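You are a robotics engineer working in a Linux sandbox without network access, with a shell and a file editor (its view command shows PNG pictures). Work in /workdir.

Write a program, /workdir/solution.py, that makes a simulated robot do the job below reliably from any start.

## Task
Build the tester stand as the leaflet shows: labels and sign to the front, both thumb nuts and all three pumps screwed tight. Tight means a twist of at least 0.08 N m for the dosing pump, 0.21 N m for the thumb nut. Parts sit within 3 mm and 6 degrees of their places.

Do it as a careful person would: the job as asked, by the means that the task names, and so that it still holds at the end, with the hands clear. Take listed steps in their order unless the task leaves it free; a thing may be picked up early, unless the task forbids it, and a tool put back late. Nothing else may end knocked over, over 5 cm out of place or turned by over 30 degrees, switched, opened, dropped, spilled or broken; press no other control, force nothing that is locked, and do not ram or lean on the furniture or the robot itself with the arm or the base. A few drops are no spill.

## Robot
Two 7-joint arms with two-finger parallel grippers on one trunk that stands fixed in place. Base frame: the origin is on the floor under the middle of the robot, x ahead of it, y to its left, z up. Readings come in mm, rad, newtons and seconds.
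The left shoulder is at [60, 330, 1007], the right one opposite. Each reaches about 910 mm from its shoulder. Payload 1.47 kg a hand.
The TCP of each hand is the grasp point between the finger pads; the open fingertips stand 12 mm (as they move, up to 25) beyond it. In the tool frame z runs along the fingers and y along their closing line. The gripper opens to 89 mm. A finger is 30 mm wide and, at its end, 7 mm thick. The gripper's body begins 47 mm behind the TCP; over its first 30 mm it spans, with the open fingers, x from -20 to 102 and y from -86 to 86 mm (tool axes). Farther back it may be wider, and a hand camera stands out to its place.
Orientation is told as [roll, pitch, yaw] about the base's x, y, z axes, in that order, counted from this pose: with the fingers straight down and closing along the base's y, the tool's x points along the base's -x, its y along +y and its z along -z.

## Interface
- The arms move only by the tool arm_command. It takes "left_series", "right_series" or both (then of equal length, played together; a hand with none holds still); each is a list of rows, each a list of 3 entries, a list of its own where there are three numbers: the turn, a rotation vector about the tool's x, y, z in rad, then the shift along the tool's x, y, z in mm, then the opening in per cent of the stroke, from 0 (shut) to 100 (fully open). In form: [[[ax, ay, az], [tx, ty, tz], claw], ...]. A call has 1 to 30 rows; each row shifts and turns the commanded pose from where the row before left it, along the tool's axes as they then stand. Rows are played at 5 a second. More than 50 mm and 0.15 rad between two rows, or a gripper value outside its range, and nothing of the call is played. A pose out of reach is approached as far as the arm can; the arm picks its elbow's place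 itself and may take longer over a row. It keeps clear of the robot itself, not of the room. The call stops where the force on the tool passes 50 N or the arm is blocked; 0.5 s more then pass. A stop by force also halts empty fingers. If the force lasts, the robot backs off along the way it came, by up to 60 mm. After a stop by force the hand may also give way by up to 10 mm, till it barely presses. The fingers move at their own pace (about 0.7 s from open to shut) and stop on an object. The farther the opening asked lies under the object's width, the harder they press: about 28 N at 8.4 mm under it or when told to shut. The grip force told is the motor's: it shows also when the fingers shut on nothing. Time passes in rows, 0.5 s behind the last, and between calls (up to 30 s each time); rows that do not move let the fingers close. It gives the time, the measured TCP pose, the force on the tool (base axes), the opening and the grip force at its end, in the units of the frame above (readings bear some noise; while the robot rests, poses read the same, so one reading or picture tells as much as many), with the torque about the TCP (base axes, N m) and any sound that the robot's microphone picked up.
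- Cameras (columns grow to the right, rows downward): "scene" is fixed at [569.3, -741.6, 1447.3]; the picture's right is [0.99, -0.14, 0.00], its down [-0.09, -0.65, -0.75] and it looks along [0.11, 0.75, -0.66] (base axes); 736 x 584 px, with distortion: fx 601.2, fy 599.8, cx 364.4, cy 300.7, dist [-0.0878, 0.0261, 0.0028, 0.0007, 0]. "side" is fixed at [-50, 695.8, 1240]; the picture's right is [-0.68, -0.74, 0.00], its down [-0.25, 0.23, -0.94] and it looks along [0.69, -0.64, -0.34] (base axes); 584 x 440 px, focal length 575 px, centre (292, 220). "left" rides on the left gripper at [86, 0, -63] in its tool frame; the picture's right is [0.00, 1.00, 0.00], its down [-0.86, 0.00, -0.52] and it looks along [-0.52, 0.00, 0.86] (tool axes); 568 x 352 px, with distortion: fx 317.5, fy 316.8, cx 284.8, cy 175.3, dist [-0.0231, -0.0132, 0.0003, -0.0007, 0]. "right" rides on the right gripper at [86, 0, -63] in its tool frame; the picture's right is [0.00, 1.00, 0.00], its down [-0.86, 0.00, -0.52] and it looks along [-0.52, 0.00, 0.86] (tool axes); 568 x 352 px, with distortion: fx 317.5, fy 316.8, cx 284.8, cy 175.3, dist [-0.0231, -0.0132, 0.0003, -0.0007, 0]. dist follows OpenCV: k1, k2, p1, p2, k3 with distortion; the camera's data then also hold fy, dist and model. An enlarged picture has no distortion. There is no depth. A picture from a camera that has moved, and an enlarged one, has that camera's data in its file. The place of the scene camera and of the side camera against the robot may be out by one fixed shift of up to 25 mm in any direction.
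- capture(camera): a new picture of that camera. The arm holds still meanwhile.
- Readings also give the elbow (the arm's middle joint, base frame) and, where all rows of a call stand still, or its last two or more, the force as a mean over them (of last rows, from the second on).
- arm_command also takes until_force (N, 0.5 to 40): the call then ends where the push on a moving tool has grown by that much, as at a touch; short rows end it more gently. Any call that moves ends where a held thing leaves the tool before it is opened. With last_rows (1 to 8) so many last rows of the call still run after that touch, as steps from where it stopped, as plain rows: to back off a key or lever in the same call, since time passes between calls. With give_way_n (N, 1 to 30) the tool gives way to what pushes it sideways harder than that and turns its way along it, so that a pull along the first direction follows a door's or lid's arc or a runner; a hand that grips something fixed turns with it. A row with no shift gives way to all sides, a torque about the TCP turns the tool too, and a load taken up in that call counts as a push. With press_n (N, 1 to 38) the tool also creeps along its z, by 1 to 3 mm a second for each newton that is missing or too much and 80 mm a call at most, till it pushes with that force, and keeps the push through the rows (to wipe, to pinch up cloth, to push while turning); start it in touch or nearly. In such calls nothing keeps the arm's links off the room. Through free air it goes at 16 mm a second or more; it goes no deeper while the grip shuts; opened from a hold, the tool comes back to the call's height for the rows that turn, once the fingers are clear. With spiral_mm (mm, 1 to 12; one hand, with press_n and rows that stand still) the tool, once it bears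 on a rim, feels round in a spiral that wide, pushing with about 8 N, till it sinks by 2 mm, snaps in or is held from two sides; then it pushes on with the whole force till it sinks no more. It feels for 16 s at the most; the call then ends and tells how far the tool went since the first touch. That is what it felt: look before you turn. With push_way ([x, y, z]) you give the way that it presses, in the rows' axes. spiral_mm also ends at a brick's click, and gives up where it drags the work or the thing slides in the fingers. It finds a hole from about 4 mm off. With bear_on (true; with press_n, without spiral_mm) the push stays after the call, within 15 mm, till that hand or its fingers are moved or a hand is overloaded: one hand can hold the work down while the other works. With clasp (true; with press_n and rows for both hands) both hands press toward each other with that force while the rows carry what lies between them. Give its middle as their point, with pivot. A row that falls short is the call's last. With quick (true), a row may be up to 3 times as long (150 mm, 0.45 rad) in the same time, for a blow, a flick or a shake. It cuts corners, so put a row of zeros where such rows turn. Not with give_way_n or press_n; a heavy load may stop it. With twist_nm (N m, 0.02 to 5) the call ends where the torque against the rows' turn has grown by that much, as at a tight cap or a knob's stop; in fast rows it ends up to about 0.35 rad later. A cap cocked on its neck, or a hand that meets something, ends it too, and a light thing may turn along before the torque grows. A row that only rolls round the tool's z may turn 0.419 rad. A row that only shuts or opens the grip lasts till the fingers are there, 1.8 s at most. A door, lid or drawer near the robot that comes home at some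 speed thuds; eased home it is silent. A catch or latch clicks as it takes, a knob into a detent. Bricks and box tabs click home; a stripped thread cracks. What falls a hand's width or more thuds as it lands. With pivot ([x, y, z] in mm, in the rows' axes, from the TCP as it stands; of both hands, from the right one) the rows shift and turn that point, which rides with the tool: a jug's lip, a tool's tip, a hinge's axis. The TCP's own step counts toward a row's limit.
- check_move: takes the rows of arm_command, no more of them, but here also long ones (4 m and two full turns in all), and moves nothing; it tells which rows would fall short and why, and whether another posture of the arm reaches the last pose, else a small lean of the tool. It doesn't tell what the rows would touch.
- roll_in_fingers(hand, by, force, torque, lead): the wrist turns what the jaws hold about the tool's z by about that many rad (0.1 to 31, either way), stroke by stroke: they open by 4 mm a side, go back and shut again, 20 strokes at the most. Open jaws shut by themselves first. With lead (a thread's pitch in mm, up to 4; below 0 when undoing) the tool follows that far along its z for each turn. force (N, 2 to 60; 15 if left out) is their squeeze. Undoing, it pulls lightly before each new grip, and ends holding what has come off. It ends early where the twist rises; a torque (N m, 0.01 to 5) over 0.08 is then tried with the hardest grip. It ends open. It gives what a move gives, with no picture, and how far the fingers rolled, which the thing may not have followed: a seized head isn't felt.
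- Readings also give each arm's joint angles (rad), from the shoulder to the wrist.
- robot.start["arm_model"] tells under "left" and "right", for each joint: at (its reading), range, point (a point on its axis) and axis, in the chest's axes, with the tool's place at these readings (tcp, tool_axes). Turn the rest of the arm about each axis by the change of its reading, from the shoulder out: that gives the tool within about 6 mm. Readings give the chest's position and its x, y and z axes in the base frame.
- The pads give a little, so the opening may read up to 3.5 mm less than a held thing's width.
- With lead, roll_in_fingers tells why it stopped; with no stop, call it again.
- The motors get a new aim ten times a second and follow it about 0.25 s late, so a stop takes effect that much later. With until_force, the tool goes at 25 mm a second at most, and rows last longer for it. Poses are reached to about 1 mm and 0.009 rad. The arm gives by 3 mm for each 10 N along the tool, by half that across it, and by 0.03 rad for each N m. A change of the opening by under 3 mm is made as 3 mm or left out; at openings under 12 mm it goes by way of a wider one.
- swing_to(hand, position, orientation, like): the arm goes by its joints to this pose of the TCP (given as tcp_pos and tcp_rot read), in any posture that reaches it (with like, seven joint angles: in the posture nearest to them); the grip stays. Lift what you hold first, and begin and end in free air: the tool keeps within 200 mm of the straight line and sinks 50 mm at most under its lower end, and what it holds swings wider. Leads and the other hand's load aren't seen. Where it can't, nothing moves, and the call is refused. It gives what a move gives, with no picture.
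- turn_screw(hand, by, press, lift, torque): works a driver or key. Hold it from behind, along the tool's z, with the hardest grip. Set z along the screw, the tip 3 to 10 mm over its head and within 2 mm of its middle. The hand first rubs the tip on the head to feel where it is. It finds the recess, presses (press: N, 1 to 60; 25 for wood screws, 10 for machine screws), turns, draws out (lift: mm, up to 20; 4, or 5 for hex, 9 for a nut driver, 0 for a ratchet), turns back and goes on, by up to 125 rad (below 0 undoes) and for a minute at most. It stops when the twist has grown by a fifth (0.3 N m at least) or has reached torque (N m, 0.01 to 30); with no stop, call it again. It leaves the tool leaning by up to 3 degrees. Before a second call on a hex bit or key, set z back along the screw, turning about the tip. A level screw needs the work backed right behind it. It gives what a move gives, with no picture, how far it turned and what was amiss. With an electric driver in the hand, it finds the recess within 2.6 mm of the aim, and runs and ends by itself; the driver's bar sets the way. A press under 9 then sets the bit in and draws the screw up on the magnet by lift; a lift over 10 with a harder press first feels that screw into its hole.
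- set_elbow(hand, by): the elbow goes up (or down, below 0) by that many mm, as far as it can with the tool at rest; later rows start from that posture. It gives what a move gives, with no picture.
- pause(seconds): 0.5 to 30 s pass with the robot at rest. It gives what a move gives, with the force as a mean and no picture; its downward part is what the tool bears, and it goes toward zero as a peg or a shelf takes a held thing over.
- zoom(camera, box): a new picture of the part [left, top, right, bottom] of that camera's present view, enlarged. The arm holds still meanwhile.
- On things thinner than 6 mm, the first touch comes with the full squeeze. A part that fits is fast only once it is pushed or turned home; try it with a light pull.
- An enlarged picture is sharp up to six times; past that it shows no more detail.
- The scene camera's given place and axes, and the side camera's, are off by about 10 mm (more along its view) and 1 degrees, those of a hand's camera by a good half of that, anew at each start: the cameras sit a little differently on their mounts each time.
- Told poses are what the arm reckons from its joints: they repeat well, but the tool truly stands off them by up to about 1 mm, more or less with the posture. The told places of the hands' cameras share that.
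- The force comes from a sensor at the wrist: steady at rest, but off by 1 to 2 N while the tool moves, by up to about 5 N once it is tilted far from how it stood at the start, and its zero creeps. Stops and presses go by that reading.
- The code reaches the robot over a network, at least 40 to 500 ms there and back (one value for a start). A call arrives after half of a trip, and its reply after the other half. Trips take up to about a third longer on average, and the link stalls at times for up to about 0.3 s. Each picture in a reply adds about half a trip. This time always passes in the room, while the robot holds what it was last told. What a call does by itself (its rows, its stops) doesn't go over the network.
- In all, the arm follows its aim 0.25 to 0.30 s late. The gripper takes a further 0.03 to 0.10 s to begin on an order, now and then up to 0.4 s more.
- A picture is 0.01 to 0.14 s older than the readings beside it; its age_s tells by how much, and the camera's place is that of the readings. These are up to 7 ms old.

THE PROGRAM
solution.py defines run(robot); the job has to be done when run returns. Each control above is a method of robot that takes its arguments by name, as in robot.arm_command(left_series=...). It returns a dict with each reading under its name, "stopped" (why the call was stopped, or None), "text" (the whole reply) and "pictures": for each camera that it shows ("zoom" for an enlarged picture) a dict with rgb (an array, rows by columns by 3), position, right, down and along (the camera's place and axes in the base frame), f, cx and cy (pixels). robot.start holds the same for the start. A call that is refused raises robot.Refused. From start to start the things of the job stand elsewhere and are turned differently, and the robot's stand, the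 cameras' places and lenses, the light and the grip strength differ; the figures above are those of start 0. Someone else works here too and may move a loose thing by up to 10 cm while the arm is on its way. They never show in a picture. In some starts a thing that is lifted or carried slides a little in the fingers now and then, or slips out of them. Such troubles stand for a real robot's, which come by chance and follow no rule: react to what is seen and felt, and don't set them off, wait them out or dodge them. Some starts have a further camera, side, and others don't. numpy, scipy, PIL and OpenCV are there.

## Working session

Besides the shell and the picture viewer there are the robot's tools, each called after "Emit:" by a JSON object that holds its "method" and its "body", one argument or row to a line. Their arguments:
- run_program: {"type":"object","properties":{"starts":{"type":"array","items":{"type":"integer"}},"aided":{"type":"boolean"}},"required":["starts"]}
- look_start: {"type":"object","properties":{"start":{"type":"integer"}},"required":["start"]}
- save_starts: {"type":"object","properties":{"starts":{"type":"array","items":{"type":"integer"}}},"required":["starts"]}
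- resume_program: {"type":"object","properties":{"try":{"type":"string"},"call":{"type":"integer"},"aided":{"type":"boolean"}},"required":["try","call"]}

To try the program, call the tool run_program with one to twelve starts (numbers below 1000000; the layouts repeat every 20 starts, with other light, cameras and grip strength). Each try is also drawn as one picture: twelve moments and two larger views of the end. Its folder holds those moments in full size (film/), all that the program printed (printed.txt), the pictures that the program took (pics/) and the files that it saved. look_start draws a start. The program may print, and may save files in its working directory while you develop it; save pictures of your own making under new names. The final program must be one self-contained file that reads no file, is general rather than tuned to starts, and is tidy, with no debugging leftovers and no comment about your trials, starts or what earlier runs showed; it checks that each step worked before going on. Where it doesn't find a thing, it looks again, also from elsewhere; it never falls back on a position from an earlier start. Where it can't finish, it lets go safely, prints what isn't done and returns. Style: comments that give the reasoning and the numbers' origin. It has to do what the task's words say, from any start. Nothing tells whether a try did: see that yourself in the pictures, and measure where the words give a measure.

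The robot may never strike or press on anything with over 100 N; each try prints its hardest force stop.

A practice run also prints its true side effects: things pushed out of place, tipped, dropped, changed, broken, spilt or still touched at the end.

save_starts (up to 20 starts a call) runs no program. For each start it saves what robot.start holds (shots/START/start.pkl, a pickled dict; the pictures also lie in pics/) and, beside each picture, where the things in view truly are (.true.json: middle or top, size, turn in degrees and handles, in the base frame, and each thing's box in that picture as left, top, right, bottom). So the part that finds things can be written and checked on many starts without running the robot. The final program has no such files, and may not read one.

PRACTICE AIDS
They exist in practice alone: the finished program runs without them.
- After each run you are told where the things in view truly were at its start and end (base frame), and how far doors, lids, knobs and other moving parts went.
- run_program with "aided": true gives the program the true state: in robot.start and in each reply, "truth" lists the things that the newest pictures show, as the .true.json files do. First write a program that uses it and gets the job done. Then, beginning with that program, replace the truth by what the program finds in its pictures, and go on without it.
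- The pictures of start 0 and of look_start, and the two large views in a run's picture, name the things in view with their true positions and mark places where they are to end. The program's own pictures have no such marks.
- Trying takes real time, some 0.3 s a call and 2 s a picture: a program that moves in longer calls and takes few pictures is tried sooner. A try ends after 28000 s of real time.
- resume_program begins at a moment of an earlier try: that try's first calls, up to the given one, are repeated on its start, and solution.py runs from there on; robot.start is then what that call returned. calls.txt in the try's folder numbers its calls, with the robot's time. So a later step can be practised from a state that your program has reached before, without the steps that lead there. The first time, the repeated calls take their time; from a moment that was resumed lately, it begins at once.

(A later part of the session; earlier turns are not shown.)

```bash
cd /workdir && cat src/g_job.py
```

```text
# --------------------------------------------------------------------------------------------
# The job
# --------------------------------------------------------------------------------------------

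TRIES = 10
# After a miss the part is measured more closely. If that misses too, the aim is varied by the cameras' error.
AIMS = ((0, 0), (0, 0), (1.2, 0), (-1.2, 0), (0, 1.2), (0, -1.2))
FIT = 2.2               # mm by which the opening may miss a held part's width; a nut's corners make 1.6
SHORT = 3.0             # mm by which a part may miss its seat: the task's limit
APPROACH = 70.0         # height above a grip at which the tips clear the part and the camera has it in the middle


class Job(Scene):

    # Choosing hand and grip

    def room(self, part, hand, grip, place):
        """The gap (mm) that a hand has when it comes down to this grip with the part at `place`.

        It is 0 if the arm can't get there or can't lift the part out of its seat.
        """
        tool, foot = place @ grip, grip.inv(part.foot)
        if tool.R[2, 2] > -0.4:     # not from above
            return 0.0
        if not (hand.manages(tool, part.play, foot) and hand.manages(tool.up(part.depth + 5), 3.5, foot)):
            return 0.0
        return self.clearances(hand, [tool.drawn(h) for h in (0, 25, 50)], part.opening, part, loaded=False).min()

    def spots(self, part):
        """Poses in which a part can be put aside: on its fixture, or where the bench's front has most room."""
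        others, body = [t for t in self.things() if t is not part], surface(part.solids, 8.0)
        points = at_height(grid((20, 20), (460, 20)) + vec(FRONT + 70, 0), self.bench)
        merits = np.min([t.distance(points + 10 * EZ) for t in others], 0).clip(0, 100)
        merits -= 0.05 * np.linalg.norm(points - part.place().p, axis=1)
        spots = [part.home @ Pose(R=rz(yaw)) for yaw in (0, 180)] if part is self.plate else []
        for _ in range(4):
            point = points[merits.argmax()]
            merits[np.linalg.norm(points - point, axis=1) < 110] = -np.inf
            for rest in part.rests:
                for yaw in range(0, 360, 45):
                    spot = Pose(point, rz(yaw)) @ rest.shifted(-rest(part.middle) * vec(1, 1, 0))
                    if spot(body)[:, 0].min() > FRONT + 15 and min(t.distance(spot(body)).min() for t in others) > 15:
                        spots.append(spot)
        return spots

    def plan(self, part, goals):
        """The next move on the shortest way to one of the goals: a hand, a grip, and the goal or a spot on the way; or None."""
        start = part.place()
        hands = sorted(self.hands, key=lambda h: np.linalg.norm(h.shoulder - start.p))
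        usual, odd = ([(hand, grip) for grip in grips for hand in hands if part.failures[hand, grip] < 2] for grips in part.holds)
        room = functools.lru_cache(maxsize=None)(lambda hold, place: self.room(part, *hold, place))

        def choices():
            """The ways to hold it where it is, in groups from the best to the worst."""
            if part.holder in self.hands:
                yield [(part.holder, part.pose.inv)]
                return
            for holds in (usual, odd):
                for gap in (5.0, 1.5, 0.8):
                    yield [hold for hold in holds if room(hold, start) > gap]

        places, spots = goals, None
        while places:
            for holds in choices():
                for place in places:
                    for hold in holds:
                        if room(hold, place) > 0.8:
                            return *hold, place
            onward = [hold for hold in usual + odd if any(room(hold, place) > 0.8 for place in places)]
            spots = self.spots(part) if spots is None else [spot for spot in spots if spot not in places]
            places = [spot for spot in spots if any(room(hold, spot) > 1.5 for hold in onward)]
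        return None

    def drag_plan(self, part):
        """A hand, its pose with the shut fingers on top of the part, and a free way of 50 mm toward the most room."""
        others, body = [t for t in self.things() if t is not part], part.place()(part.body)
        centre = body.mean(0)
        top = vec(*centre[:2], body[np.linalg.norm((body - centre)[:, :2], axis=1) < 12, 2].max())

        def gaps(points):
            return np.min([t.distance(points) for t in others], 0)

        ways = [rz(yaw) @ EX * 50 for yaw in range(0, 360, 15)]
        ways.sort(key=lambda way: -gaps(at_height((body + way)[:, :2], self.bench + 8)).clip(None, 40).mean())
        for way in ways:
            if (centre + way)[0] > FRONT + 45 and gaps(body + 2 * EZ + np.linspace(0.2, 1, 9)[:, None, None] * way).min() > -0.5:
                for lean, yaw, hand in itertools.product((0, -20, 20, -40), range(0, 360, 45), self.hands):
                    tool = Pose(top, hand_axes(yaw, lean)) @ Pose((0, 0, -tip_reach(0)))
                    poses = [tool.up(40)] + [tool.shifted(share * way) for share in np.linspace(0, 1, 5)]
                    if all(map(hand.reaches, poses)) and self.clearances(hand, poses, 0, part).min() > 2:
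                        return hand, tool, way
        raise Trouble("no hand can bring the %s from where it is to its place" % part.name)

    def drag(self, part):
        """Draw a part out of a place that is too tight for the fingers. The pads grip it better than the bench does."""
        part.failures.clear()
        if part.holder in self.hands:
            raise Trouble("the %s can't be put down as it is held" % part.name)
        try:
            hand, tool, way = self.drag_plan(part)
            note("drag", hand.name, tool, way)
            hand.opening = 0.0
            self.travel(hand, tool.up(40))
            if hand.feel(tool.up(-6)):
                hand.go(hand.pose.shifted(way), step=5.0, press_n=5.0, push_way=(hand.pose.R.T @ -EZ).tolist())
            hand.move(hand.pose.up(APPROACH), step=20.0)
        finally:
            part.lost = True

    def fetch(self, part, seats, above=0.0):
        """Get the part into a hand that can take it to a seat, setting it down on the way if need be. Gives that seat."""
        goals = [self.base.pose @ seat.up(above) for seat in seats]
        for _ in range(5):
            if part.lost:
                self.locate(part)
            move = self.plan(part, goals)
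            if move is None:
                self.drag(part)
                continue
            hand, grip, place = move
            note("plan", part.name, hand.name, "grip", grip, "tool", part.place() @ grip, "to", place, place @ grip)
            if part.holder is not hand:
                try:
                    self.pick(part, hand, grip)
                except Trouble:
                    part.failures[hand, grip] += 1
                    raise
            if place in goals:
                return seats[goals.index(place)]
            self.set_down(part, place)
        raise Trouble("the %s does not get any nearer to its place" % part.name)

    # Taking up and setting down

    def pick(self, part, hand, grip):
        part.holder, part.pose = None, part.place()
        hand.opening = STROKE       # out of the camera's way
        self.travel(hand, (part.pose @ grip).drawn(APPROACH))
        # It may have been moved since it was last seen.
        turns = np.linspace(-18, 18, 13) if part.period or part.pose.tilt > 45 else (0,)
        shots, others = [hand.look()], self.things()
        if not recognised(shots, part, others, self.bench, home_in(shots, part, part.pose, turns, others, span=4.5)):
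            part.lost = True
            raise Trouble("the %s is not where it was" % part.name)
        tool = part.pose @ grip
        hand.set_opening(part.opening)
        hand.move(tool.drawn(APPROACH - 15))
        if hand.feel(tool):
            part.lost = True
            raise Trouble("the fingers met something above the %s" % part.name)
        self.take_hold(hand, part, grip)
        if hand.feel(tool.up(part.depth + 8), 12.0):        # the stand would move at 15 N
            self.let_go(part, None, part.place())
            raise Trouble("the %s does not come free" % part.name)

    def take_hold(self, hand, part, grip):
        hand.idle = hand.moment[2]
        hand.set_opening(part.width - 12)       # 8.4 mm under the width gives the full squeeze
        if abs(hand.width - part.width) > FIT:
            part.lost = True
            raise Trouble("the fingers shut to %.1f mm on the %s" % (hand.width, part.name))
        hand.load, part.holder, part.pose = part, hand, grip.inv

    def align(self, shots):
        """Fit the stand to the first shot and the others to the stand: each arm errs by up to 1 mm with its posture."""
        def fitted():
            frees = [Free(self.base, "pose", (1.5, 1.5, 0.5, 0, 0, 0.4))]
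            frees += [Free(shot, "tool", (1.5, 1.5, 1.5, 0.2, 0.2, 0.2)) for shot in shots[1:]]
            return agreement(fit([(shot, thing) for shot in shots for thing in self.stand()], frees, self.things(), (4, 2, 2)))

        if not shots:
            raise Trouble("no hand gets to where it sees the stand")
        if fitted() > SURE:
            return
        # It is loose on the bench and may have been pushed, by up to 10 cm.
        near, kept = fitted(), self.base.pose
        turned = [Pose(kept.p, rz(yaw) @ kept.R) for yaw in np.linspace(-30, 30, 21)]
        search(shots, self.base, turned, grid((105, 3), (105, 3), (0, 1)), self.things(), blur=2.5)
        home_in(shots, self.base, self.base.pose, np.linspace(-2, 2, 5), self.things(), span=4.5)
        if fitted() < max(near + 0.1, SURE):
            self.base.pose = kept
            if near < 0.8 * SURE:
                raise Trouble("the stand can't be made out")

    def sight(self, part, closely):
        """Measure how a held part sits in the fingers, against the stand.

        The pads fix all but its slide and its turn between them. Its own hand's picture tells little of
        depth, so in doubt the other hand looks too, and the part is searched for in case it has slid far.
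        """
        hand, held, others = part.holder, part.pose, self.things()
        shots, spread = [hand.look()], (2, 0.2, 1.5, 0, part.sway, 0)
        self.align(shots)
        if not closely and refine(shots, part, others, spread, (8, 4, 2, 2)) > 0.75:
            return
        part.pose = held
        shots += self.view(part.place()(part.middle) - EZ * part.depth / 2, 20 * hand.side, 60, 290)
        self.park(self.other(hand))
        self.align(shots)
        spread = (2, 0.3, 2, 0.2, max(part.sway, 1.0), 0.2)
        near, kept = refine(shots, part, others, spread, (5, 3, 2, 2)), part.pose
        leans = [Pose(R=ry(lean)) @ held for lean in np.linspace(-14, 14, 15)]
        search(shots, part, leans, grid((12, 1.5), (0, 1), (12, 1.5)), others)
        far = refine(shots, part, others, spread)
        if far < near + 0.08:
            part.pose = kept
        if max(near, far) < SURE:
            raise Trouble("the %s does not look as it should in the fingers" % part.name)

    def let_go(self, part, holder, pose, rise=APPROACH):
        hand = part.holder
        hand.set_opening(part.opening)
        hand.load, part.holder, part.pose = None, holder, pose
        if rise:
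            hand.move(hand.pose.drawn(rise), step=20.0)

    def set_down(self, part, spot):
        """Put a held part aside. It may tip or roll when it is let go, so it has to be looked for afterwards."""
        tool = spot @ part.pose.inv
        self.travel(part.holder, tool.up(25))
        part.holder.feel(tool.up(-5))
        self.let_go(part, None, spot)
        part.lost = True

    def height(self, part, seat):
        """How far a held part's foot is above where it is when the part sits in a seat."""
        return (part.place()(part.foot) - (self.base.pose @ seat)(part.foot))[2]

    def insert(self, part, seats, above=0.0):
        """Fetch a part and lower it into one of the seats, or onto a thread that takes `above` it. Gives the seat."""
        seat = self.fetch(part, seats, above)
        hand = part.holder

        def tool(height):
            return (self.base.pose @ seat @ part.pose.inv).shifted(vec(*AIMS[part.misses % len(AIMS)], above + height))

        self.travel(hand, tool(part.depth + 20))
        self.sight(part, closely=part.misses > 0)
        hand.settle(tool(part.depth + 3))
        hand.feel(tool(-3))
        if self.height(part, seat) - above > part.rim / 2:      # it bears on a rim: the seats have 1 mm of play at most
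            note("spiral", part.name, round(self.height(part, seat) - above, 1))
            hand.press(6.0, spiral_mm=3.0)
        short = self.height(part, seat) - above
        note("short", part.name, round(short, 1))
        if short > part.rim / 2:
            part.misses += 1
            raise Trouble("the %s stopped %.1f mm above its seat" % (part.name, short))
        return seat

    def recover(self, part):
        """After trouble: bring the hands up into free air, and note whether the part is still held."""
        for hand in self.hands:
            if hand.load and abs(hand.width - hand.load.width) > FIT:
                hand.load.pose, hand.load.holder, hand.load.lost, hand.load = hand.load.place(), None, True, None
            if hand not in self.parked:
                if not hand.load and hand.opening < part.opening:
                    hand.set_opening(part.opening)
                if hand.pose(hand.foot())[2] < self.bench + 170:
                    hand.go(hand.pose.up(part.depth + 10) if hand.load else hand.pose.drawn(APPROACH), step=15.0)

    def persist(self, part, step, *arguments):
        """Do a step of the leaflet, looking afresh and trying again when something goes wrong."""
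        for _ in range(TRIES):
            try:
                return step(part, *arguments)
            except Trouble as trouble:
                print("trouble:", trouble)
                self.recover(part)
        raise Hopeless("the %s could not be fitted" % part.name)

    def put_in(self, part, seats):
        seat = self.insert(part, seats)
        self.let_go(part, self.base, seat)
        self.check(part)

    def check(self, part):
        """Look at a part that has been let go, in doubt from more sides. It has to be where it was put."""
        seat, shots = part.pose, []
        for yaw in (0, 40, -40):
            shots += self.view(part.place()(part.middle), yaw, 55, 260)
            self.align(shots)
            others, spread = self.things(), (1.5, 1.5, 3, 2, part.play, 4 * (part.period > 0))
            part.lost = not recognised(shots, part, others, self.bench, refine(shots, part, others, spread, (5, 3, 2)))
            seen, part.pose = part.place(), seat
            off = np.linalg.norm((seen(part.middle) - part.place()(part.middle))[:2])
            rise = (seen(part.corners) - part.place()(part.corners))[:, 2].max()
            note("check", part.name, part.lost, round(off, 1), round(rise, 1), part.place().inv @ seen)
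            if not part.lost and max(off, rise) < SHORT:
                break
        else:
            part.holder, part.pose = None, seen
            raise Trouble("the %s is not in its seat" % part.name)
        if isinstance(part, Bottle):
            part.holder, part.pose = None, part.place()
            self.read_label(part, shots)
            if abs(wrap(part.pose.yaw - self.base.pose.yaw)) > 45:
                raise Trouble("the label of the %s is not to the front" % part.name)
            part.holder, part.pose = self.base, seat

    # Screwing

    def arc(self, hand, part, tool):
        """The widest span of the last joint (from, to) over which the open hand can turn round a part."""
        rolls = np.linspace(-ROLL_LIMIT + 3, ROLL_LIMIT - 3, 34)
        poses = [hand.eased(Pose(tool.p, rz(roll - hand.roll(tool)) @ tool.R)) for roll in rolls]
        free = np.r_[False, self.clearances(hand, poses, part.opening, part, loaded=False) > 1.0, False]
        changes = np.flatnonzero(np.diff(free)).reshape(-1, 2)
        if not len(changes):
            raise Trouble("there is no room to turn the %s" % part.name)
        first, end = max(changes, key=lambda c: c[1] - c[0])
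        return rolls[first + (first > 0)], rolls[end - 1 - (end < len(rolls))]

    def take_straight(self, hand, part, seat, roll):
        """Take a part that sits on its thread along its axis, the last joint as near under `roll` as the part allows."""
        thread = part.thread

        def tool():
            any_way = Pose((self.base.pose @ seat).p) @ part.grip((0, 0, thread.tips), part.place().yaw + thread.facet)
            back = thread.symmetry * math.floor((roll - hand.roll(any_way)) / thread.symmetry)
            return Pose(any_way.p, rz(back) @ any_way.R)

        hand.opening = part.opening
        if np.linalg.norm((hand.pose(hand.foot()) - tool().p)[:2]) < 5 and hand.pose.tilt < 5:
            hand.twist(hand.roll(hand.pose) - hand.roll(tool()), 23.0)
        else:
            self.travel(hand, tool().up(APPROACH))
            self.align([hand.look()])
        if thread.lift:
            hand.move(tool().up(thread.lift - 5))
            if hand.feel(tool()):
                raise Trouble("the fingers met something above the %s" % part.name)
        else:
            hand.move(tool())
        self.take_hold(hand, part, part.place().inv @ hand.pose)

    def screwing_hand(self, part, seat):
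        tool = Pose((self.base.pose @ seat).p) @ part.grip((0, 0, part.thread.tips), 180)
        hand = min(self.hands, key=lambda h: (h.load is not part, h.stretch(tool) + 3 * (h in self.parked)))
        return hand, *self.arc(hand, part, tool)

    def nozzle(self, pump):
        """Measure the yaw of a pump on its bottle. From the side, the nozzle is seen against the plate, not the black tray."""
        put = pump.pose
        for side in sorted((1, -1), key=lambda s: s * put.p[1]):
            shots = self.view(pump.place()((0, 0, 34)), 75 * side, 45, 180)
            if shots:
                self.align(shots)
                share = home_in(shots, pump, put, np.arange(-180, 180, 4), self.things(), span=1.5)
                yaw, pump.pose = pump.pose.yaw, put
                note("nozzle", round(yaw, 1), round(share, 2))
                if share > SURE:
                    pump.pose = Pose(put.p, rz(yaw))
                    return yaw
        raise Trouble("the nozzle of the %s can't be made out" % pump.name)

    def leave_on_thread(self, part, seat, height, rise):
        self.let_go(part, self.base, Pose(seat.up(height).p, rz(part.place().yaw - self.base.pose.yaw)), rise)

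    def face_front(self, pump, seat):
        """Turn a loose pump on its neck till the nozzle points to the front: it comes tight after two full turns."""
        thread, (hand, low, high) = pump.thread, self.screwing_hand(pump, seat)
        for _ in range(4):
            yaw = self.nozzle(pump) - 1.5       # tightening takes it that much farther
            if abs(yaw) < 3:
                return
            self.take_straight(hand, pump, seat, min((yaw + thread.symmetry) / 2, high))
            down, roll = hand.pose, hand.roll(hand.pose)
            fast = hand.feel(down.up(4), 6.0)       # lifted, or its thread would take while it is turned
            if not fast:
                hand.twist(np.clip(yaw, roll - high, roll - low), thread.pace)
            hand.feel(Pose(down.p, hand.pose.R))
            self.leave_on_thread(pump, seat, thread.start, APPROACH)
            if fast:
                return

    def unscrew(self, pump, seat):
        """Undo a pump, and a sixth of a turn more, so that it rests loose on its neck."""
        thread, (hand, low, high) = pump.thread, self.screwing_hand(pump, seat)
        left = thread.length + 60
        while left > 1:
            self.take_straight(hand, pump, seat, low + thread.symmetry)
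            stroke = min(left, thread.span, high - hand.roll(hand.pose))
            hand.twist(-stroke, thread.pace, press_n=2.0)       # the light push makes the hand follow it up
            left -= stroke
            self.leave_on_thread(pump, seat, thread.start * max(1 - left / thread.length, 0), thread.lift)

    def stroke(self, hand, thread, end, first):
        """Turn a held part till the last joint is at `end`, pressing lightly. True once it is tight."""
        # The thread takes only under a push, so the first stroke lets that build up and then starts slowly.
        lead = (0, 0, 0, 0, 1, 2, 4, 6, 9, 13, 19) if first else ()
        while hand.roll(hand.pose) > end + 5:
            stopped = hand.twist(hand.roll(hand.pose) - end, thread.pace, lead, press_n=4.0, twist_nm=thread.snug)
            lead = ()
            if stopped and "torque grew" not in stopped:
                raise Trouble("the %s hand stopped: %s" % (hand.name, stopped))
            if stopped:
                # The stop may be a jolt. A tight thread keeps up its torque through further small steps.
                torques = [0.0, 0.0]
                while len(torques) < 10 and torques[-2] < thread.tight and hand.roll(hand.pose) > end - 3:
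                    hand.twist(2.3, 2.3)
                    torques = sorted(torques + [hand.moment[2] - hand.idle])
                if torques[-2] > thread.enough:
                    return True
        return False

    def screw(self, part, seat):
        """Screw a part tight that sits on its thread, held or not, and let go of it."""
        thread, (hand, low, high) = part.thread, self.screwing_hand(part, seat)
        turned = 0.0
        while turned < 1.6 * thread.length:
            if not hand.load:
                self.take_straight(hand, part, seat, high + 2)
            before, tight = hand.roll(hand.pose), False
            try:
                if not turned:
                    hand.press(4.0)
                tight = self.stroke(hand, thread, max(low, before - thread.span), first=not turned)
            finally:        # whatever happens, the hand must not rise with it: it would lift the stand
                turned += before - hand.roll(hand.pose)
                rest = 0.0 if tight else thread.start * max(1 - turned / thread.length, 0)
                note("stroke", part.name, self.base.pose.inv @ part.place(), round(turned), tight)
                self.leave_on_thread(part, seat, rest, APPROACH if tight else thread.lift)
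            if tight:
                note("TIGHT", part.name, "turned", round(turned), "yaw", round(part.pose.yaw))
                return self.check(part)
        part.holder, part.pose, part.lost = None, part.place(), True        # it can't be on its thread: look how it lies
        raise Trouble("the %s does not come tight" % part.name)

    def fit_nut(self, nut, seats):
        if nut.holder is not self.base:     # else an earlier try got it onto its thread
            seat = self.insert(nut, seats, nut.thread.start)
            if nut.pose.tilt > 1.5:         # it has to be taken straight to be turned
                self.let_go(nut, self.base, seat.up(nut.thread.start))
        if nut.holder is self.base:
            self.check(nut)
        self.screw(nut, seats[0])

    def fit_pump(self, pump, seats):
        if pump.holder is not self.base:
            seat = self.insert(pump, seats, pump.thread.start)
            self.let_go(pump, self.base, seat.up(pump.thread.start))
        self.check(pump)
        for tries_left in (2, 1, 0):
            self.face_front(pump, seats[0])
            self.screw(pump, seats[0])
            if abs(self.nozzle(pump)) < 5.5:        # the task's 6 degrees, less the measure's error
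                return
            if tries_left:      # its thread took late
                self.unscrew(pump, seats[0])
        print("A pump is tight, but its nozzle points %.0f degrees off the front." % abs(pump.pose.yaw))

    # The sign

    def slot_in(self, sign, seat):
        """The slot is only 0.6 mm wider and longer than the sign, so a corner goes in first and finds the end."""
        self.fetch(sign, [seat])
        hand = sign.holder

        def tool(x, y, height, lean):
            """With the corner this far from its place, and the bottom edge rising from it by `lean` degrees."""
            corner = Pose(sign.foot)
            return self.base.pose @ seat @ corner @ Pose((x, y, height), rx(lean)) @ corner.inv @ sign.pose.inv

        self.travel(hand, tool(0, 4, 32, 3))
        self.sight(sign, closely=True)
        for x in (0, 1.5, -1.5, 3, -3):
            hand.move(tool(x, 4, 20, 3), step=10.0)
            if not hand.feel(tool(x, 4, 11, 3), 3.0):
                break
        else:
            raise Trouble("the corner of the sign does not find the slot")
        hand.move(tool(x, -1, 11, 3), step=2.0)
        hand.feel(tool(0, -1, -3, 1), 3.0)
        short = self.height(sign, seat)
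        note("short", sign.name, x, round(short, 1))
        if short > SHORT:
            raise Trouble("the sign stopped %.1f mm above its seat" % short)
        self.let_go(sign, self.base, seat)

    def set_upright(self, sign, seat):
        """Nudge the sign upright, where it stands on its own edge. Leaning in the slot's play, its middle is 5 mm off.

        It tips over from 1.2 degrees on, so a finger brings it to just short of upright and lets it settle.
        """
        sign.holder, sign.pose, gap = self.base, seat, 14.0      # leaning, its top is 10 mm off
        astride = self.base.pose @ seat @ sign.grip((0, 37, 171), 90, -50)
        hand = min(self.hands, key=lambda h: h.stretch(astride))
        hand.opening = 2 * gap + sign.width
        self.travel(hand, astride.up(40))
        hand.move(astride, step=10.0)
        for _ in range(TRIES):
            hand.play([hand.pose] * 10)
            leans = [seat @ Pose(R=ry(lean)) for lean in np.linspace(-3.5, 3.5, 15)]
            share = search([hand.look()], sign, leans, grid((0, 1), (1.5, 1.5), (1.5, 1.5)), self.things())
            off, sign.pose = sign.pose(sign.middle)[0] - seat.p[0], seat
            note("lean", round(off, 1), round(share, 2))
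            if abs(off) < 1.2:      # the measure is good to about a millimetre
                break
            way = self.base.pose.R[:, 0] * -np.sign(off)
            hand.move(astride.shifted(way * (gap - 1)), step=1.0)
            hand.move(astride, step=3.0)
        hand.move(astride.up(APPROACH), step=20.0)

    def fit_sign(self, sign, seat):
        if sign.lost or np.linalg.norm(sign.place().p - (self.base.pose @ seat).p) > 2 * SHORT or sign.holder in self.hands:
            self.slot_in(sign, seat)
        self.set_upright(sign, seat)
        self.check(sign)

    def steps(self):
        """The leaflet's steps in their order: the part, what is done with it, and where."""
        yield self.tray, self.put_in, [Pose((RECESS, 0, FLOOR), rz(yaw)) for yaw in (0, 180)]
        # The nearest bottle first, so that none is carried over another.
        for colour in sorted(POCKETS, key=lambda c: np.linalg.norm(self.bottles[c].pose.p - self.base.pose.p)):
            yield self.bottles[colour], self.put_in, [Pose((ROW, POCKETS[colour], FLOOR))]
        yield self.plate, self.put_in, [Pose((ROW, 0, SHOULDER), rz(yaw)) for yaw in (0, 180)]
        yaws = sorted(range(-180, 180, 30), key=abs)
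        for nut, y in zip(sorted(self.nuts, key=lambda n: n.place().p[1]), STUDS):
            yield nut, self.fit_nut, [Pose((ROW, y, SHOULDER + 5), rz(yaw)) for yaw in yaws]
        for pump, y in zip(sorted(self.pumps, key=lambda p: p.place().p[1]), sorted(POCKETS.values())):
            yield pump, self.fit_pump, [Pose((ROW, y, FLOOR + NECK_TOP - 11), rz(yaw)) for yaw in yaws]
        yield self.sign, self.fit_sign, Pose((SLOT, 0, FLOOR))

    def withdraw(self):
        """Put aside what a hand still holds, and take both hands out of the way."""
        for hand in sorted(self.hands, key=lambda h: not h.load):
            try:
                part = hand.load
                if part:
                    spots = [part.home] * (part.fixture > 0) + self.spots(part)
                    self.set_down(part, max(spots, key=lambda s: min(self.room(part, hand, part.pose.inv, s), 1.5)))
                self.park(hand)
            except (Trouble, hand.robot.Refused) as trouble:
                print("the %s hand is not out of the way: %s" % (hand.name, trouble))


def run(robot):
    job, steps = Job(robot), None
    try:
        job.survey()
        steps = list(job.steps())
        while steps:
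            job.persist(*steps[0])
            steps.pop(0)
        print("The stand is built.")
    except (Trouble, Hopeless, robot.Refused) as trouble:
        # Later steps build on earlier ones, so none is taken out of turn.
        print("Given up: %s. Not done: %s." % (trouble, ", ".join(step[0].name for step in steps) if steps else "every step"))
    job.withdraw()
```

```bash
cd /workdir && cat src/a_geom.py src/c_parts.py
```

```text
import collections
import functools
import itertools
import math
from typing import NamedTuple

import cv2
import numpy as np
from scipy.optimize import linprog
from scipy.spatial.transform import Rotation

EX, EY, EZ = np.eye(3)
DOWN = np.diag([-1.0, 1.0, -1.0])      # tool axes at roll = pitch = yaw = 0


def vec(*a):
    return np.array(a, float)


def unit(v):
    return v / (np.linalg.norm(v, axis=-1, keepdims=True) + 1e-12)


def turn(rotvec):
    return Rotation.from_rotvec(rotvec).as_matrix()


def turn_of(R):
    return Rotation.from_matrix(R).as_rotvec()


def rz(deg):
    return turn(EZ * math.radians(deg))


def rx(deg):
    return turn(EX * math.radians(deg))


def ry(deg):
    return turn(EY * math.radians(deg))


def wrap(deg, period=360.0):
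    return (deg + period / 2) % period - period / 2


class Pose:
    """A rigid frame: place p (mm) and axes R (columns)."""

    def __init__(self, p=(0, 0, 0), R=None):
        self.p = np.array(p, float)
        self.R = np.eye(3) if R is None else np.array(R, float)

    def __matmul__(self, other):
        return Pose(self.R @ other.p + self.p, self.R @ other.R)

    def __call__(self, points):
        return np.asarray(points, float) @ self.R.T + self.p

    def __repr__(self):
        return "(%.1f, %.1f, %.1f; yaw %.1f, tilt %.1f)" % (*self.p, self.yaw, self.tilt)

    @property
    def inv(self):
        return Pose(-self.R.T @ self.p, self.R.T)

    @property
    def yaw(self):
        return math.degrees(math.atan2(-self.R[0, 1], self.R[1, 1]))

    @property
    def tilt(self):
        return math.degrees(math.acos(min(1.0, abs(self.R[2, 2]))))

    def shifted(self, d):
        return Pose(self.p + d, self.R)

    def up(self, h):
        return self.shifted(EZ * h)

    def drawn(self, h):
        """A tool's pose, moved up by h in the plane of its pads: along what lies between them."""
        return self.shifted(h * unit(EZ - self.R[2, 1] * self.R[:, 1]))

    def nudged(self, d):
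        """Shifted by d[:3] and turned about its own origin by d[3:], both in the parent's axes."""
        return Pose(self.p + d[:3], turn(d[3:]) @ self.R)


def angle_between(a, b):
    """The turn from one pose to another, in degrees."""
    return math.degrees(np.linalg.norm(turn_of(a.R.T @ b.R)))


def hand_axes(yaw, lean=0.0):
    """Tool axes for a yaw and a lean about the closing line; a positive lean lowers the camera's side."""
    return rz(yaw) @ ry(-lean) @ DOWN


# --------------------------------------------------------------------------------------------
# The parts. Sizes (mm) are measured on the kit. A model has its origin in the middle of the
# face that it stands on; in the finished stand all models have x to the back and z up.
# --------------------------------------------------------------------------------------------

# Tones are logarithms, so that a change of light or a colour cast shifts the bench's tone and a
# part's by the same amount. The 10 grey levels that are added keep the grain of dark areas small.

def ratio(rgb, over, under):
    return np.log((rgb[..., over] + 10) / (rgb[..., under] + 10))


def dark(rgb):
    return -np.log(rgb.mean(-1) + 10)


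def white(rgb):
    return np.log(rgb[..., 2] + 10)


def bluish(rgb):
    return ratio(rgb, 2, 1)


def green(rgb):
    return ratio(rgb, 1, 0)


def orange(rgb):
    return ratio(rgb, 0, 1)


def yellow(rgb):
    return ratio(rgb, 1, 2) - 2 * np.maximum(np.abs(ratio(rgb, 0, 1) - 0.2) - 0.25, 0)


def tip_reach(width):
    """How far the fingertips stand beyond the TCP. They swing on links of 55 mm: 12 open, 24 shut."""
    return 12 + math.sqrt(55 ** 2 - (35.5 - (88.8 - width) / 2) ** 2) - math.sqrt(55 ** 2 - 35.5 ** 2)


def dip(lean):
    """How far the lower corner of a leaning fingertip, 30 mm wide, lies under its middle."""
    return 15 * math.sin(math.radians(abs(lean)))


def finger_solids(width):
    """Pads, fingers, their backs and the knuckles, in the tool's frame."""
    tip, solids = tip_reach(width), []
    for s in (1, -1):
        y = width / 2 + 0.17
        solids += [Box((-15.6, 13), (s * y, s * (y + 2)), (tip - 36, tip - 1.3)),
                   Box((-15, 15), (s * (y + 2), s * (y + 6.9)), (tip - 38, tip - 2.5)),
                   Box((-10, 10), (s * (y + 3), s * (y + 12)), (tip - 60, tip - 7), drawn=False),
                   Box((-17, 17), (s * (y + 2), s * (y + 20)), (tip - 75, tip - 36), drawn=False)]
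    return solids


def walls(x, y, half_x, half_y, top, foot=12.0, thickness=3.5):
    """The four walls round a pocket."""
    xs, ys, zs = (x - half_x, x + half_x), (y - half_y, y + half_y), (foot, top)
    long = (ys[0] - thickness, ys[1] + thickness)
    return [Box((xs[0] - thickness, xs[0]), long, zs, 0.6), Box((xs[1], xs[1] + thickness), long, zs, 0.6),
            Box(xs, (ys[0] - thickness, ys[0]), zs, 0.6), Box(xs, (ys[1], ys[1] + thickness), zs, 0.6)]


RECESS, ROW, SLOT = -41.2, 10.0, 57.1       # x of the base's recess, its row of pockets and posts, its slot
POCKETS = {"yellow": 72.0, "green": 0.0, "orange": -72.0}     # their y, in the leaflet's order of colours
STUDS = (-126.0, 126.0)
FLOOR, SHOULDER, STUD_TOP = 14.0, 96.0, 123.0       # heights of the pockets' floors, the plate's seat, the studs
NECK_TOP = 104.0        # a bottle's height


class Part(Thing):
    """A part of the kit, with what it takes to find and to handle it."""

    contrast = (0.0, 9.0)   # how far (from, to) its colour lies above the bench's in its tone
    period = 360            # degrees after which its outline repeats
    fixture = 0.0           # height above the bench at which it is laid out
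    width = 0.0             # what the opening reads while it is held
    depth = 0.0             # how far it sinks into its seat, or into the fixture that it comes in
    rim = 6.0               # height above its seat of the lowest rim that it may catch on
    play = 0.5              # degrees that it may lean while it sits there
    foot = (0, 0, 0)        # the point that enters the seat first
    sway = 2.5              # degrees that it may turn in the fingers; one picture can't tell for a small round part
    misses = 0              # how often it has missed its seat
    lost = False            # it is not where its pose says
    home = None             # where it was laid out
    stances = [Pose()]      # how it may come to lie on a level top when it is dropped
    rests = [Pose()]        # how it may be put aside on the bench

    def __init__(self, *model, **options):
        super().__init__(*model, **options)
        self.body = surface([s for s in self.solids if s.own], 5.0)     # points all over what has its colour
        self.holds = self.grips(), self.odd_grips()
        self.failures = collections.Counter()       # for each hand and grip, how often it has come to nothing

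    @property
    def opening(self):
        """6 mm to either side: well over the cameras' error, and narrow enough between two bottles."""
        return self.width + 12

    def grip(self, tips, yaw, lean=0.0):
        """The tool's pose in the part's frame, from the point between the fingertips."""
        return Pose(tips, hand_axes(yaw, lean)) @ Pose((0, 0, -tip_reach(self.width)))

    def grips(self):
        """The usual grips, the best first."""
        return []

    def odd_grips(self):
        """Grips for when it lies so that none of those will do."""
        return []


class Thread(NamedTuple):
    """How a part is screwed on."""

    start: float        # mm above its seat at which the thread takes
    pitch: float
    tips: float         # mm above its seat at which the fingertips take it for each stroke
    facet: float        # degrees from its own yaw to where the pads lie flat on it
    symmetry: int       # degrees after which the fingers fit it again
    lift: float         # mm that the open hand has to rise to turn back
    pace: float         # degrees to a row
    span: float         # degrees to a stroke at most
    snug: float         # N m that end a stroke: above the reading's wavering of 0.1
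    enough: float       # N m that it has to hold: what the task asks, and 0.03 for the reading's error
    tight: float        # N m that it is brought to if the fingers don't slip first

    @property
    def length(self):
        """Degrees from where it takes to where it is tight."""
        return 360 * self.start / self.pitch


class Base(Part):
    contrast, period = (0.3, 9.0), 180

    def __init__(self):
        solids = [Box((-68, 68), (-145, 145), (3.3, 13.4), 1.0)]
        solids += walls(RECESS, 0, 18.7, 95.6, 20) + walls(SLOT, 0, 2.33, 80.2, 29.8)
        for y in POCKETS.values():
            solids += walls(ROW, y, 22.46, 22.46, 36)
        for y in STUDS:
            solids += [Rod(ROW, y, 7.8, (12, SHOULDER), drawn=False), Rod(ROW, y, 4, (SHOULDER, STUD_TOP), drawn=False)]
        super().__init__("base", solids, white, creases=True)


class Tray(Part):
    contrast, period, width, depth = (0.5, 9.0), 180, 2.7, 6.0

    def __init__(self):
        super().__init__("drip tray", [Box((-18, 18), (-95, 95), (0, 18), 2.0)], dark)
        self.bulk = walls(0, 0, 15.5, 92.5, 18, 0, 2.5) + [Box((-18, 18), (-95, 95), (0, 2.5))]

    def shade(self, rgb):
        """Its own shadow is darker than its rim (about 65 grey levels), but keeps the bench's warm hue."""
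        return dark(np.maximum(rgb, 75)) + 4 * ratio(rgb, 2, 0)

    def grips(self):
        """By a long wall, with the tips just above the recess's rim: there is no room beside the tray.

        The grip is off the middle toward the camera, which then sees the tray's near end.
        """
        return [self.grip((x, y * side, 8 + dip(lean)), -90 * side, lean)
                for lean in (0, -15) for y in (32, 65) for x in (-17, 17) for side in (1, -1)]

    def odd_grips(self):
        return [self.grip((x, y, 6 + dip(lean)), yaw, lean)
                for y in (0, 32, -32, 65, -65) for lean in (0, -15, 15, -30) for x in (-17, 17) for yaw in (90, -90)]


class Bottle(Part):
    contrast, period, width, depth, rim = (0.55, 9.0), 90, 42.4, 22.0, 22.0
    rests = [Pose()] + [Pose((0, 0, 21.4), ry(90) @ rz(roll)) for roll in (0, 90, 180, 270)]
    stances = rests[:2]

    def __init__(self, colour, tone):
        self.label = Box((-21.45, -21.4), (-16.9, 16.9), (25.6, 70.9), own=0, drawn=False)
        solids = [Box((-21.4, 21.4), (-21.4, 21.4), (0, 81.3), 2.8), Rod(0, 0, 10.45, (80, NECK_TOP)),
                  Rod(0, 0, 7.5, (NECK_TOP, NECK_TOP + 0.05), own=0, drawn=False), self.label]
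        super().__init__(colour + " bottle", solids, tone)

    def grips(self):
        return [self.grip((0, 0, 58), yaw, lean) for lean in (-16, -28, 0) for yaw in (180, 90, 270, 0)]

    def odd_grips(self):
        """A hand that leans by half a right angle takes it lying and sets it down standing."""
        return [self.grip((0, 0, z), yaw, lean) for z in (50, 68, 32)
                for lean in (45, -45, 55, -55, 35, -35, 16, 70, -70, 90, -90, -115) for yaw in (180, 90, 270, 0)]


class Plate(Part):
    contrast, period, fixture, width, shiny = (0.13, 0.65), 180, 16.0, 48.1, True
    depth, rim = STUD_TOP - SHOULDER, FLOOR + NECK_TOP - SHOULDER

    def __init__(self):
        holes = [Rod(0, y, 12.7, (5, 5.05), own=0) for y in POCKETS.values()]
        holes += [Rod(0, y, 4.8, (5, 5.05), own=0) for y in STUDS]
        super().__init__("locking plate", [Box((-23.8, 23.8), (-139.9, 139.9), (0, 5), 0.3)] + holes, bluish)

    def grips(self):
        """In the middle, the tips' lower corner 3 mm above the board of its rest."""
        return [self.grip((0, 0, -9 + dip(lean)), yaw, lean) for lean in (-12, -16, -20) for yaw in (90, -90)]

    def odd_grips(self):
        """Flat on the bench, the pads get less than 3 mm of its edges, and only with an upright hand."""
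        tips = [(-7 + dip(lean), lean) for lean in (0, -12, 12, -24, 24, -36, 36, -50)] + [(-2, 0), (1.1, 0)]
        return [self.grip((0, side * y, z), yaw, lean) for y in (0, 35, 70, 105, 125) for side in (1, -1)[:1 + (y > 0)]
                for z, lean in tips for yaw in (90, -90)]


class Nut(Part):
    """Its thread takes with the hub down only."""

    contrast, period, width, depth, rim, sway, shiny = (0.45, 9.0), 0, 26.5, STUD_TOP - SHOULDER - 5, 14.0, 0.0, True
    thread = Thread(start=7.5, pitch=1.25, tips=6.5, facet=0.0, symmetry=45, lift=0.0, pace=20.0, span=360.0,
                    snug=0.2, enough=0.24, tight=0.3)
    flipped = Pose((0, 0, 17), rx(180))
    stances = [Pose(), flipped, Pose((0, 0, 13), ry(90))]
    # On its edge it has to be let go a little above the bench, as the fingers' corners stand out by 2 mm.
    rests = [Pose(), flipped] + [Pose((0, 0, 16.5), ry(90) @ rz(yaw)) for yaw in range(0, 360, 45)]

    def __init__(self, name):
        solids = [Rod(0, 0, 13.76, (5.2, 17)), Rod(0, 0, 7.5, (0, 5.2)),
                  Rod(0, 0, 3.75, (17, 17.05), own=0), Rod(0, 0, 3.75, (-0.05, 0), own=0)]
        super().__init__(name, solids, yellow, step=2.0)

    def grips(self):
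        return [self.grip((0, 0, 4.6), yaw) for yaw in (180, 150, 210, 120, 240, 90, 270, 60, 300, 30, 330)]

    def odd_grips(self):
        """From either end, with the pads' lower corner just short of its axis: they cover 6 mm of the rim there.

        At -55 degrees the hand can give it a quarter turn, so it is turned over in two moves.
        """
        def leaning(lean, short, height=2.2):
            return self.grip((np.sign(lean) * (15 * math.cos(math.radians(lean)) - short), 0, height + dip(lean)), 0, lean)

        grips = [end @ leaning(lean, short) for lean in (0, -15, 15, -30, 30, -55) for end, short in ((Pose(), 6), (self.flipped, 2))]
        grips += [self.grip((4 * np.sign(lean), 0, 11), 0, lean) for lean in (-90, 90, -110, 70)]      # across its axis
        grips += [end @ leaning(lean, 0, z) for lean in (0, -45) for end, z in ((Pose(), 9), (self.flipped, 4))]     # in a hollow
        return [Pose(R=rz(yaw)) @ grip for grip in grips for yaw in range(0, 360, 45)]


class Pump(Part):
    """Its origin is under the collar; the nozzle points along -x."""

    contrast, fixture, width, depth, sway, foot = (0.5, 9.0), 92.0, 31.0, 83.0, 0.0, (0, 0, -78)
    # The collar has a rib every 15 degrees. Taken on the crests, it rolls off them in the fingers.
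    thread = Thread(start=6.0, pitch=3.0, tips=5.0, facet=7.5, symmetry=180, lift=50.0, pace=11.0, span=200.0,
                    snug=0.11, enough=0.11, tight=0.15)
    stances = [Pose((0, 0, 15.5), ry(90) @ rz(roll)) for roll in (115, -115, 60, -60, 0)]
    rests = stances[:2]     # lying, the nozzle on the bench

    def __init__(self, name):
        solids = [Rod(0, 0, 15.5, (0, 16), 1.0), Rod(0, 0, 4.8, (15, 27.7)), Rod(0, 0, 11.7, (26.7, 38), 1.5),
                  Box((-28.4, 0), (-3.8, 3.8), (32, 38), 1.0),
                  Rod(0, 0, 5.5, (-18, 0), own=0, drawn=False), Rod(0, 0, 2, (-78, 0), own=0, drawn=False)]
        super().__init__(name, solids, dark, step=2.0)

    def grips(self):
        """By the collar, the nozzle between the fingers, the tips' lower corner 2.5 mm above the rack."""
        return [self.grip((0, 0, 2.5 + dip(lean)), yaw + self.thread.facet, lean)
                for lean in (-6, -12, -18, -24) for yaw in (180, 0)]

    def odd_grips(self):
        """Aslant or across the collar, just past its axis, wherever the nozzle leaves room for the fingers."""
        grips = [self.grip((0, 0, 6), yaw, lean) @ Pose((0, 0, 2.5))
                 for lean in (45, -45, 55, -55, 35, 70, -70, 90, -90, -115, 0, -20, 20) for yaw in np.arange(0, 360, 7.5)]
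        nozzle, fingers = self.solids[3], surface(finger_solids(self.width), 3.0)
        return [grip for grip in grips if nozzle.distance(grip(fingers)).min() > 1.0]


class Sign(Part):
    contrast, period, fixture, width, depth, play = (0.5, 9.0), 180, 6.0, 4.2, 22.0, 1.4
    foot = (0, -80, 0)      # the corner under the grip
    rests = []

    def __init__(self):
        super().__init__("sign", [Box((-2, 2), (-80, 80), (0, 190), 0.5)], bluish)

    def grips(self):
        """By the top edge. The hand leans along the edge, or the slot would be out of the arm's reach."""
        return [self.grip((0, -63, 166), 90, -50)]
```

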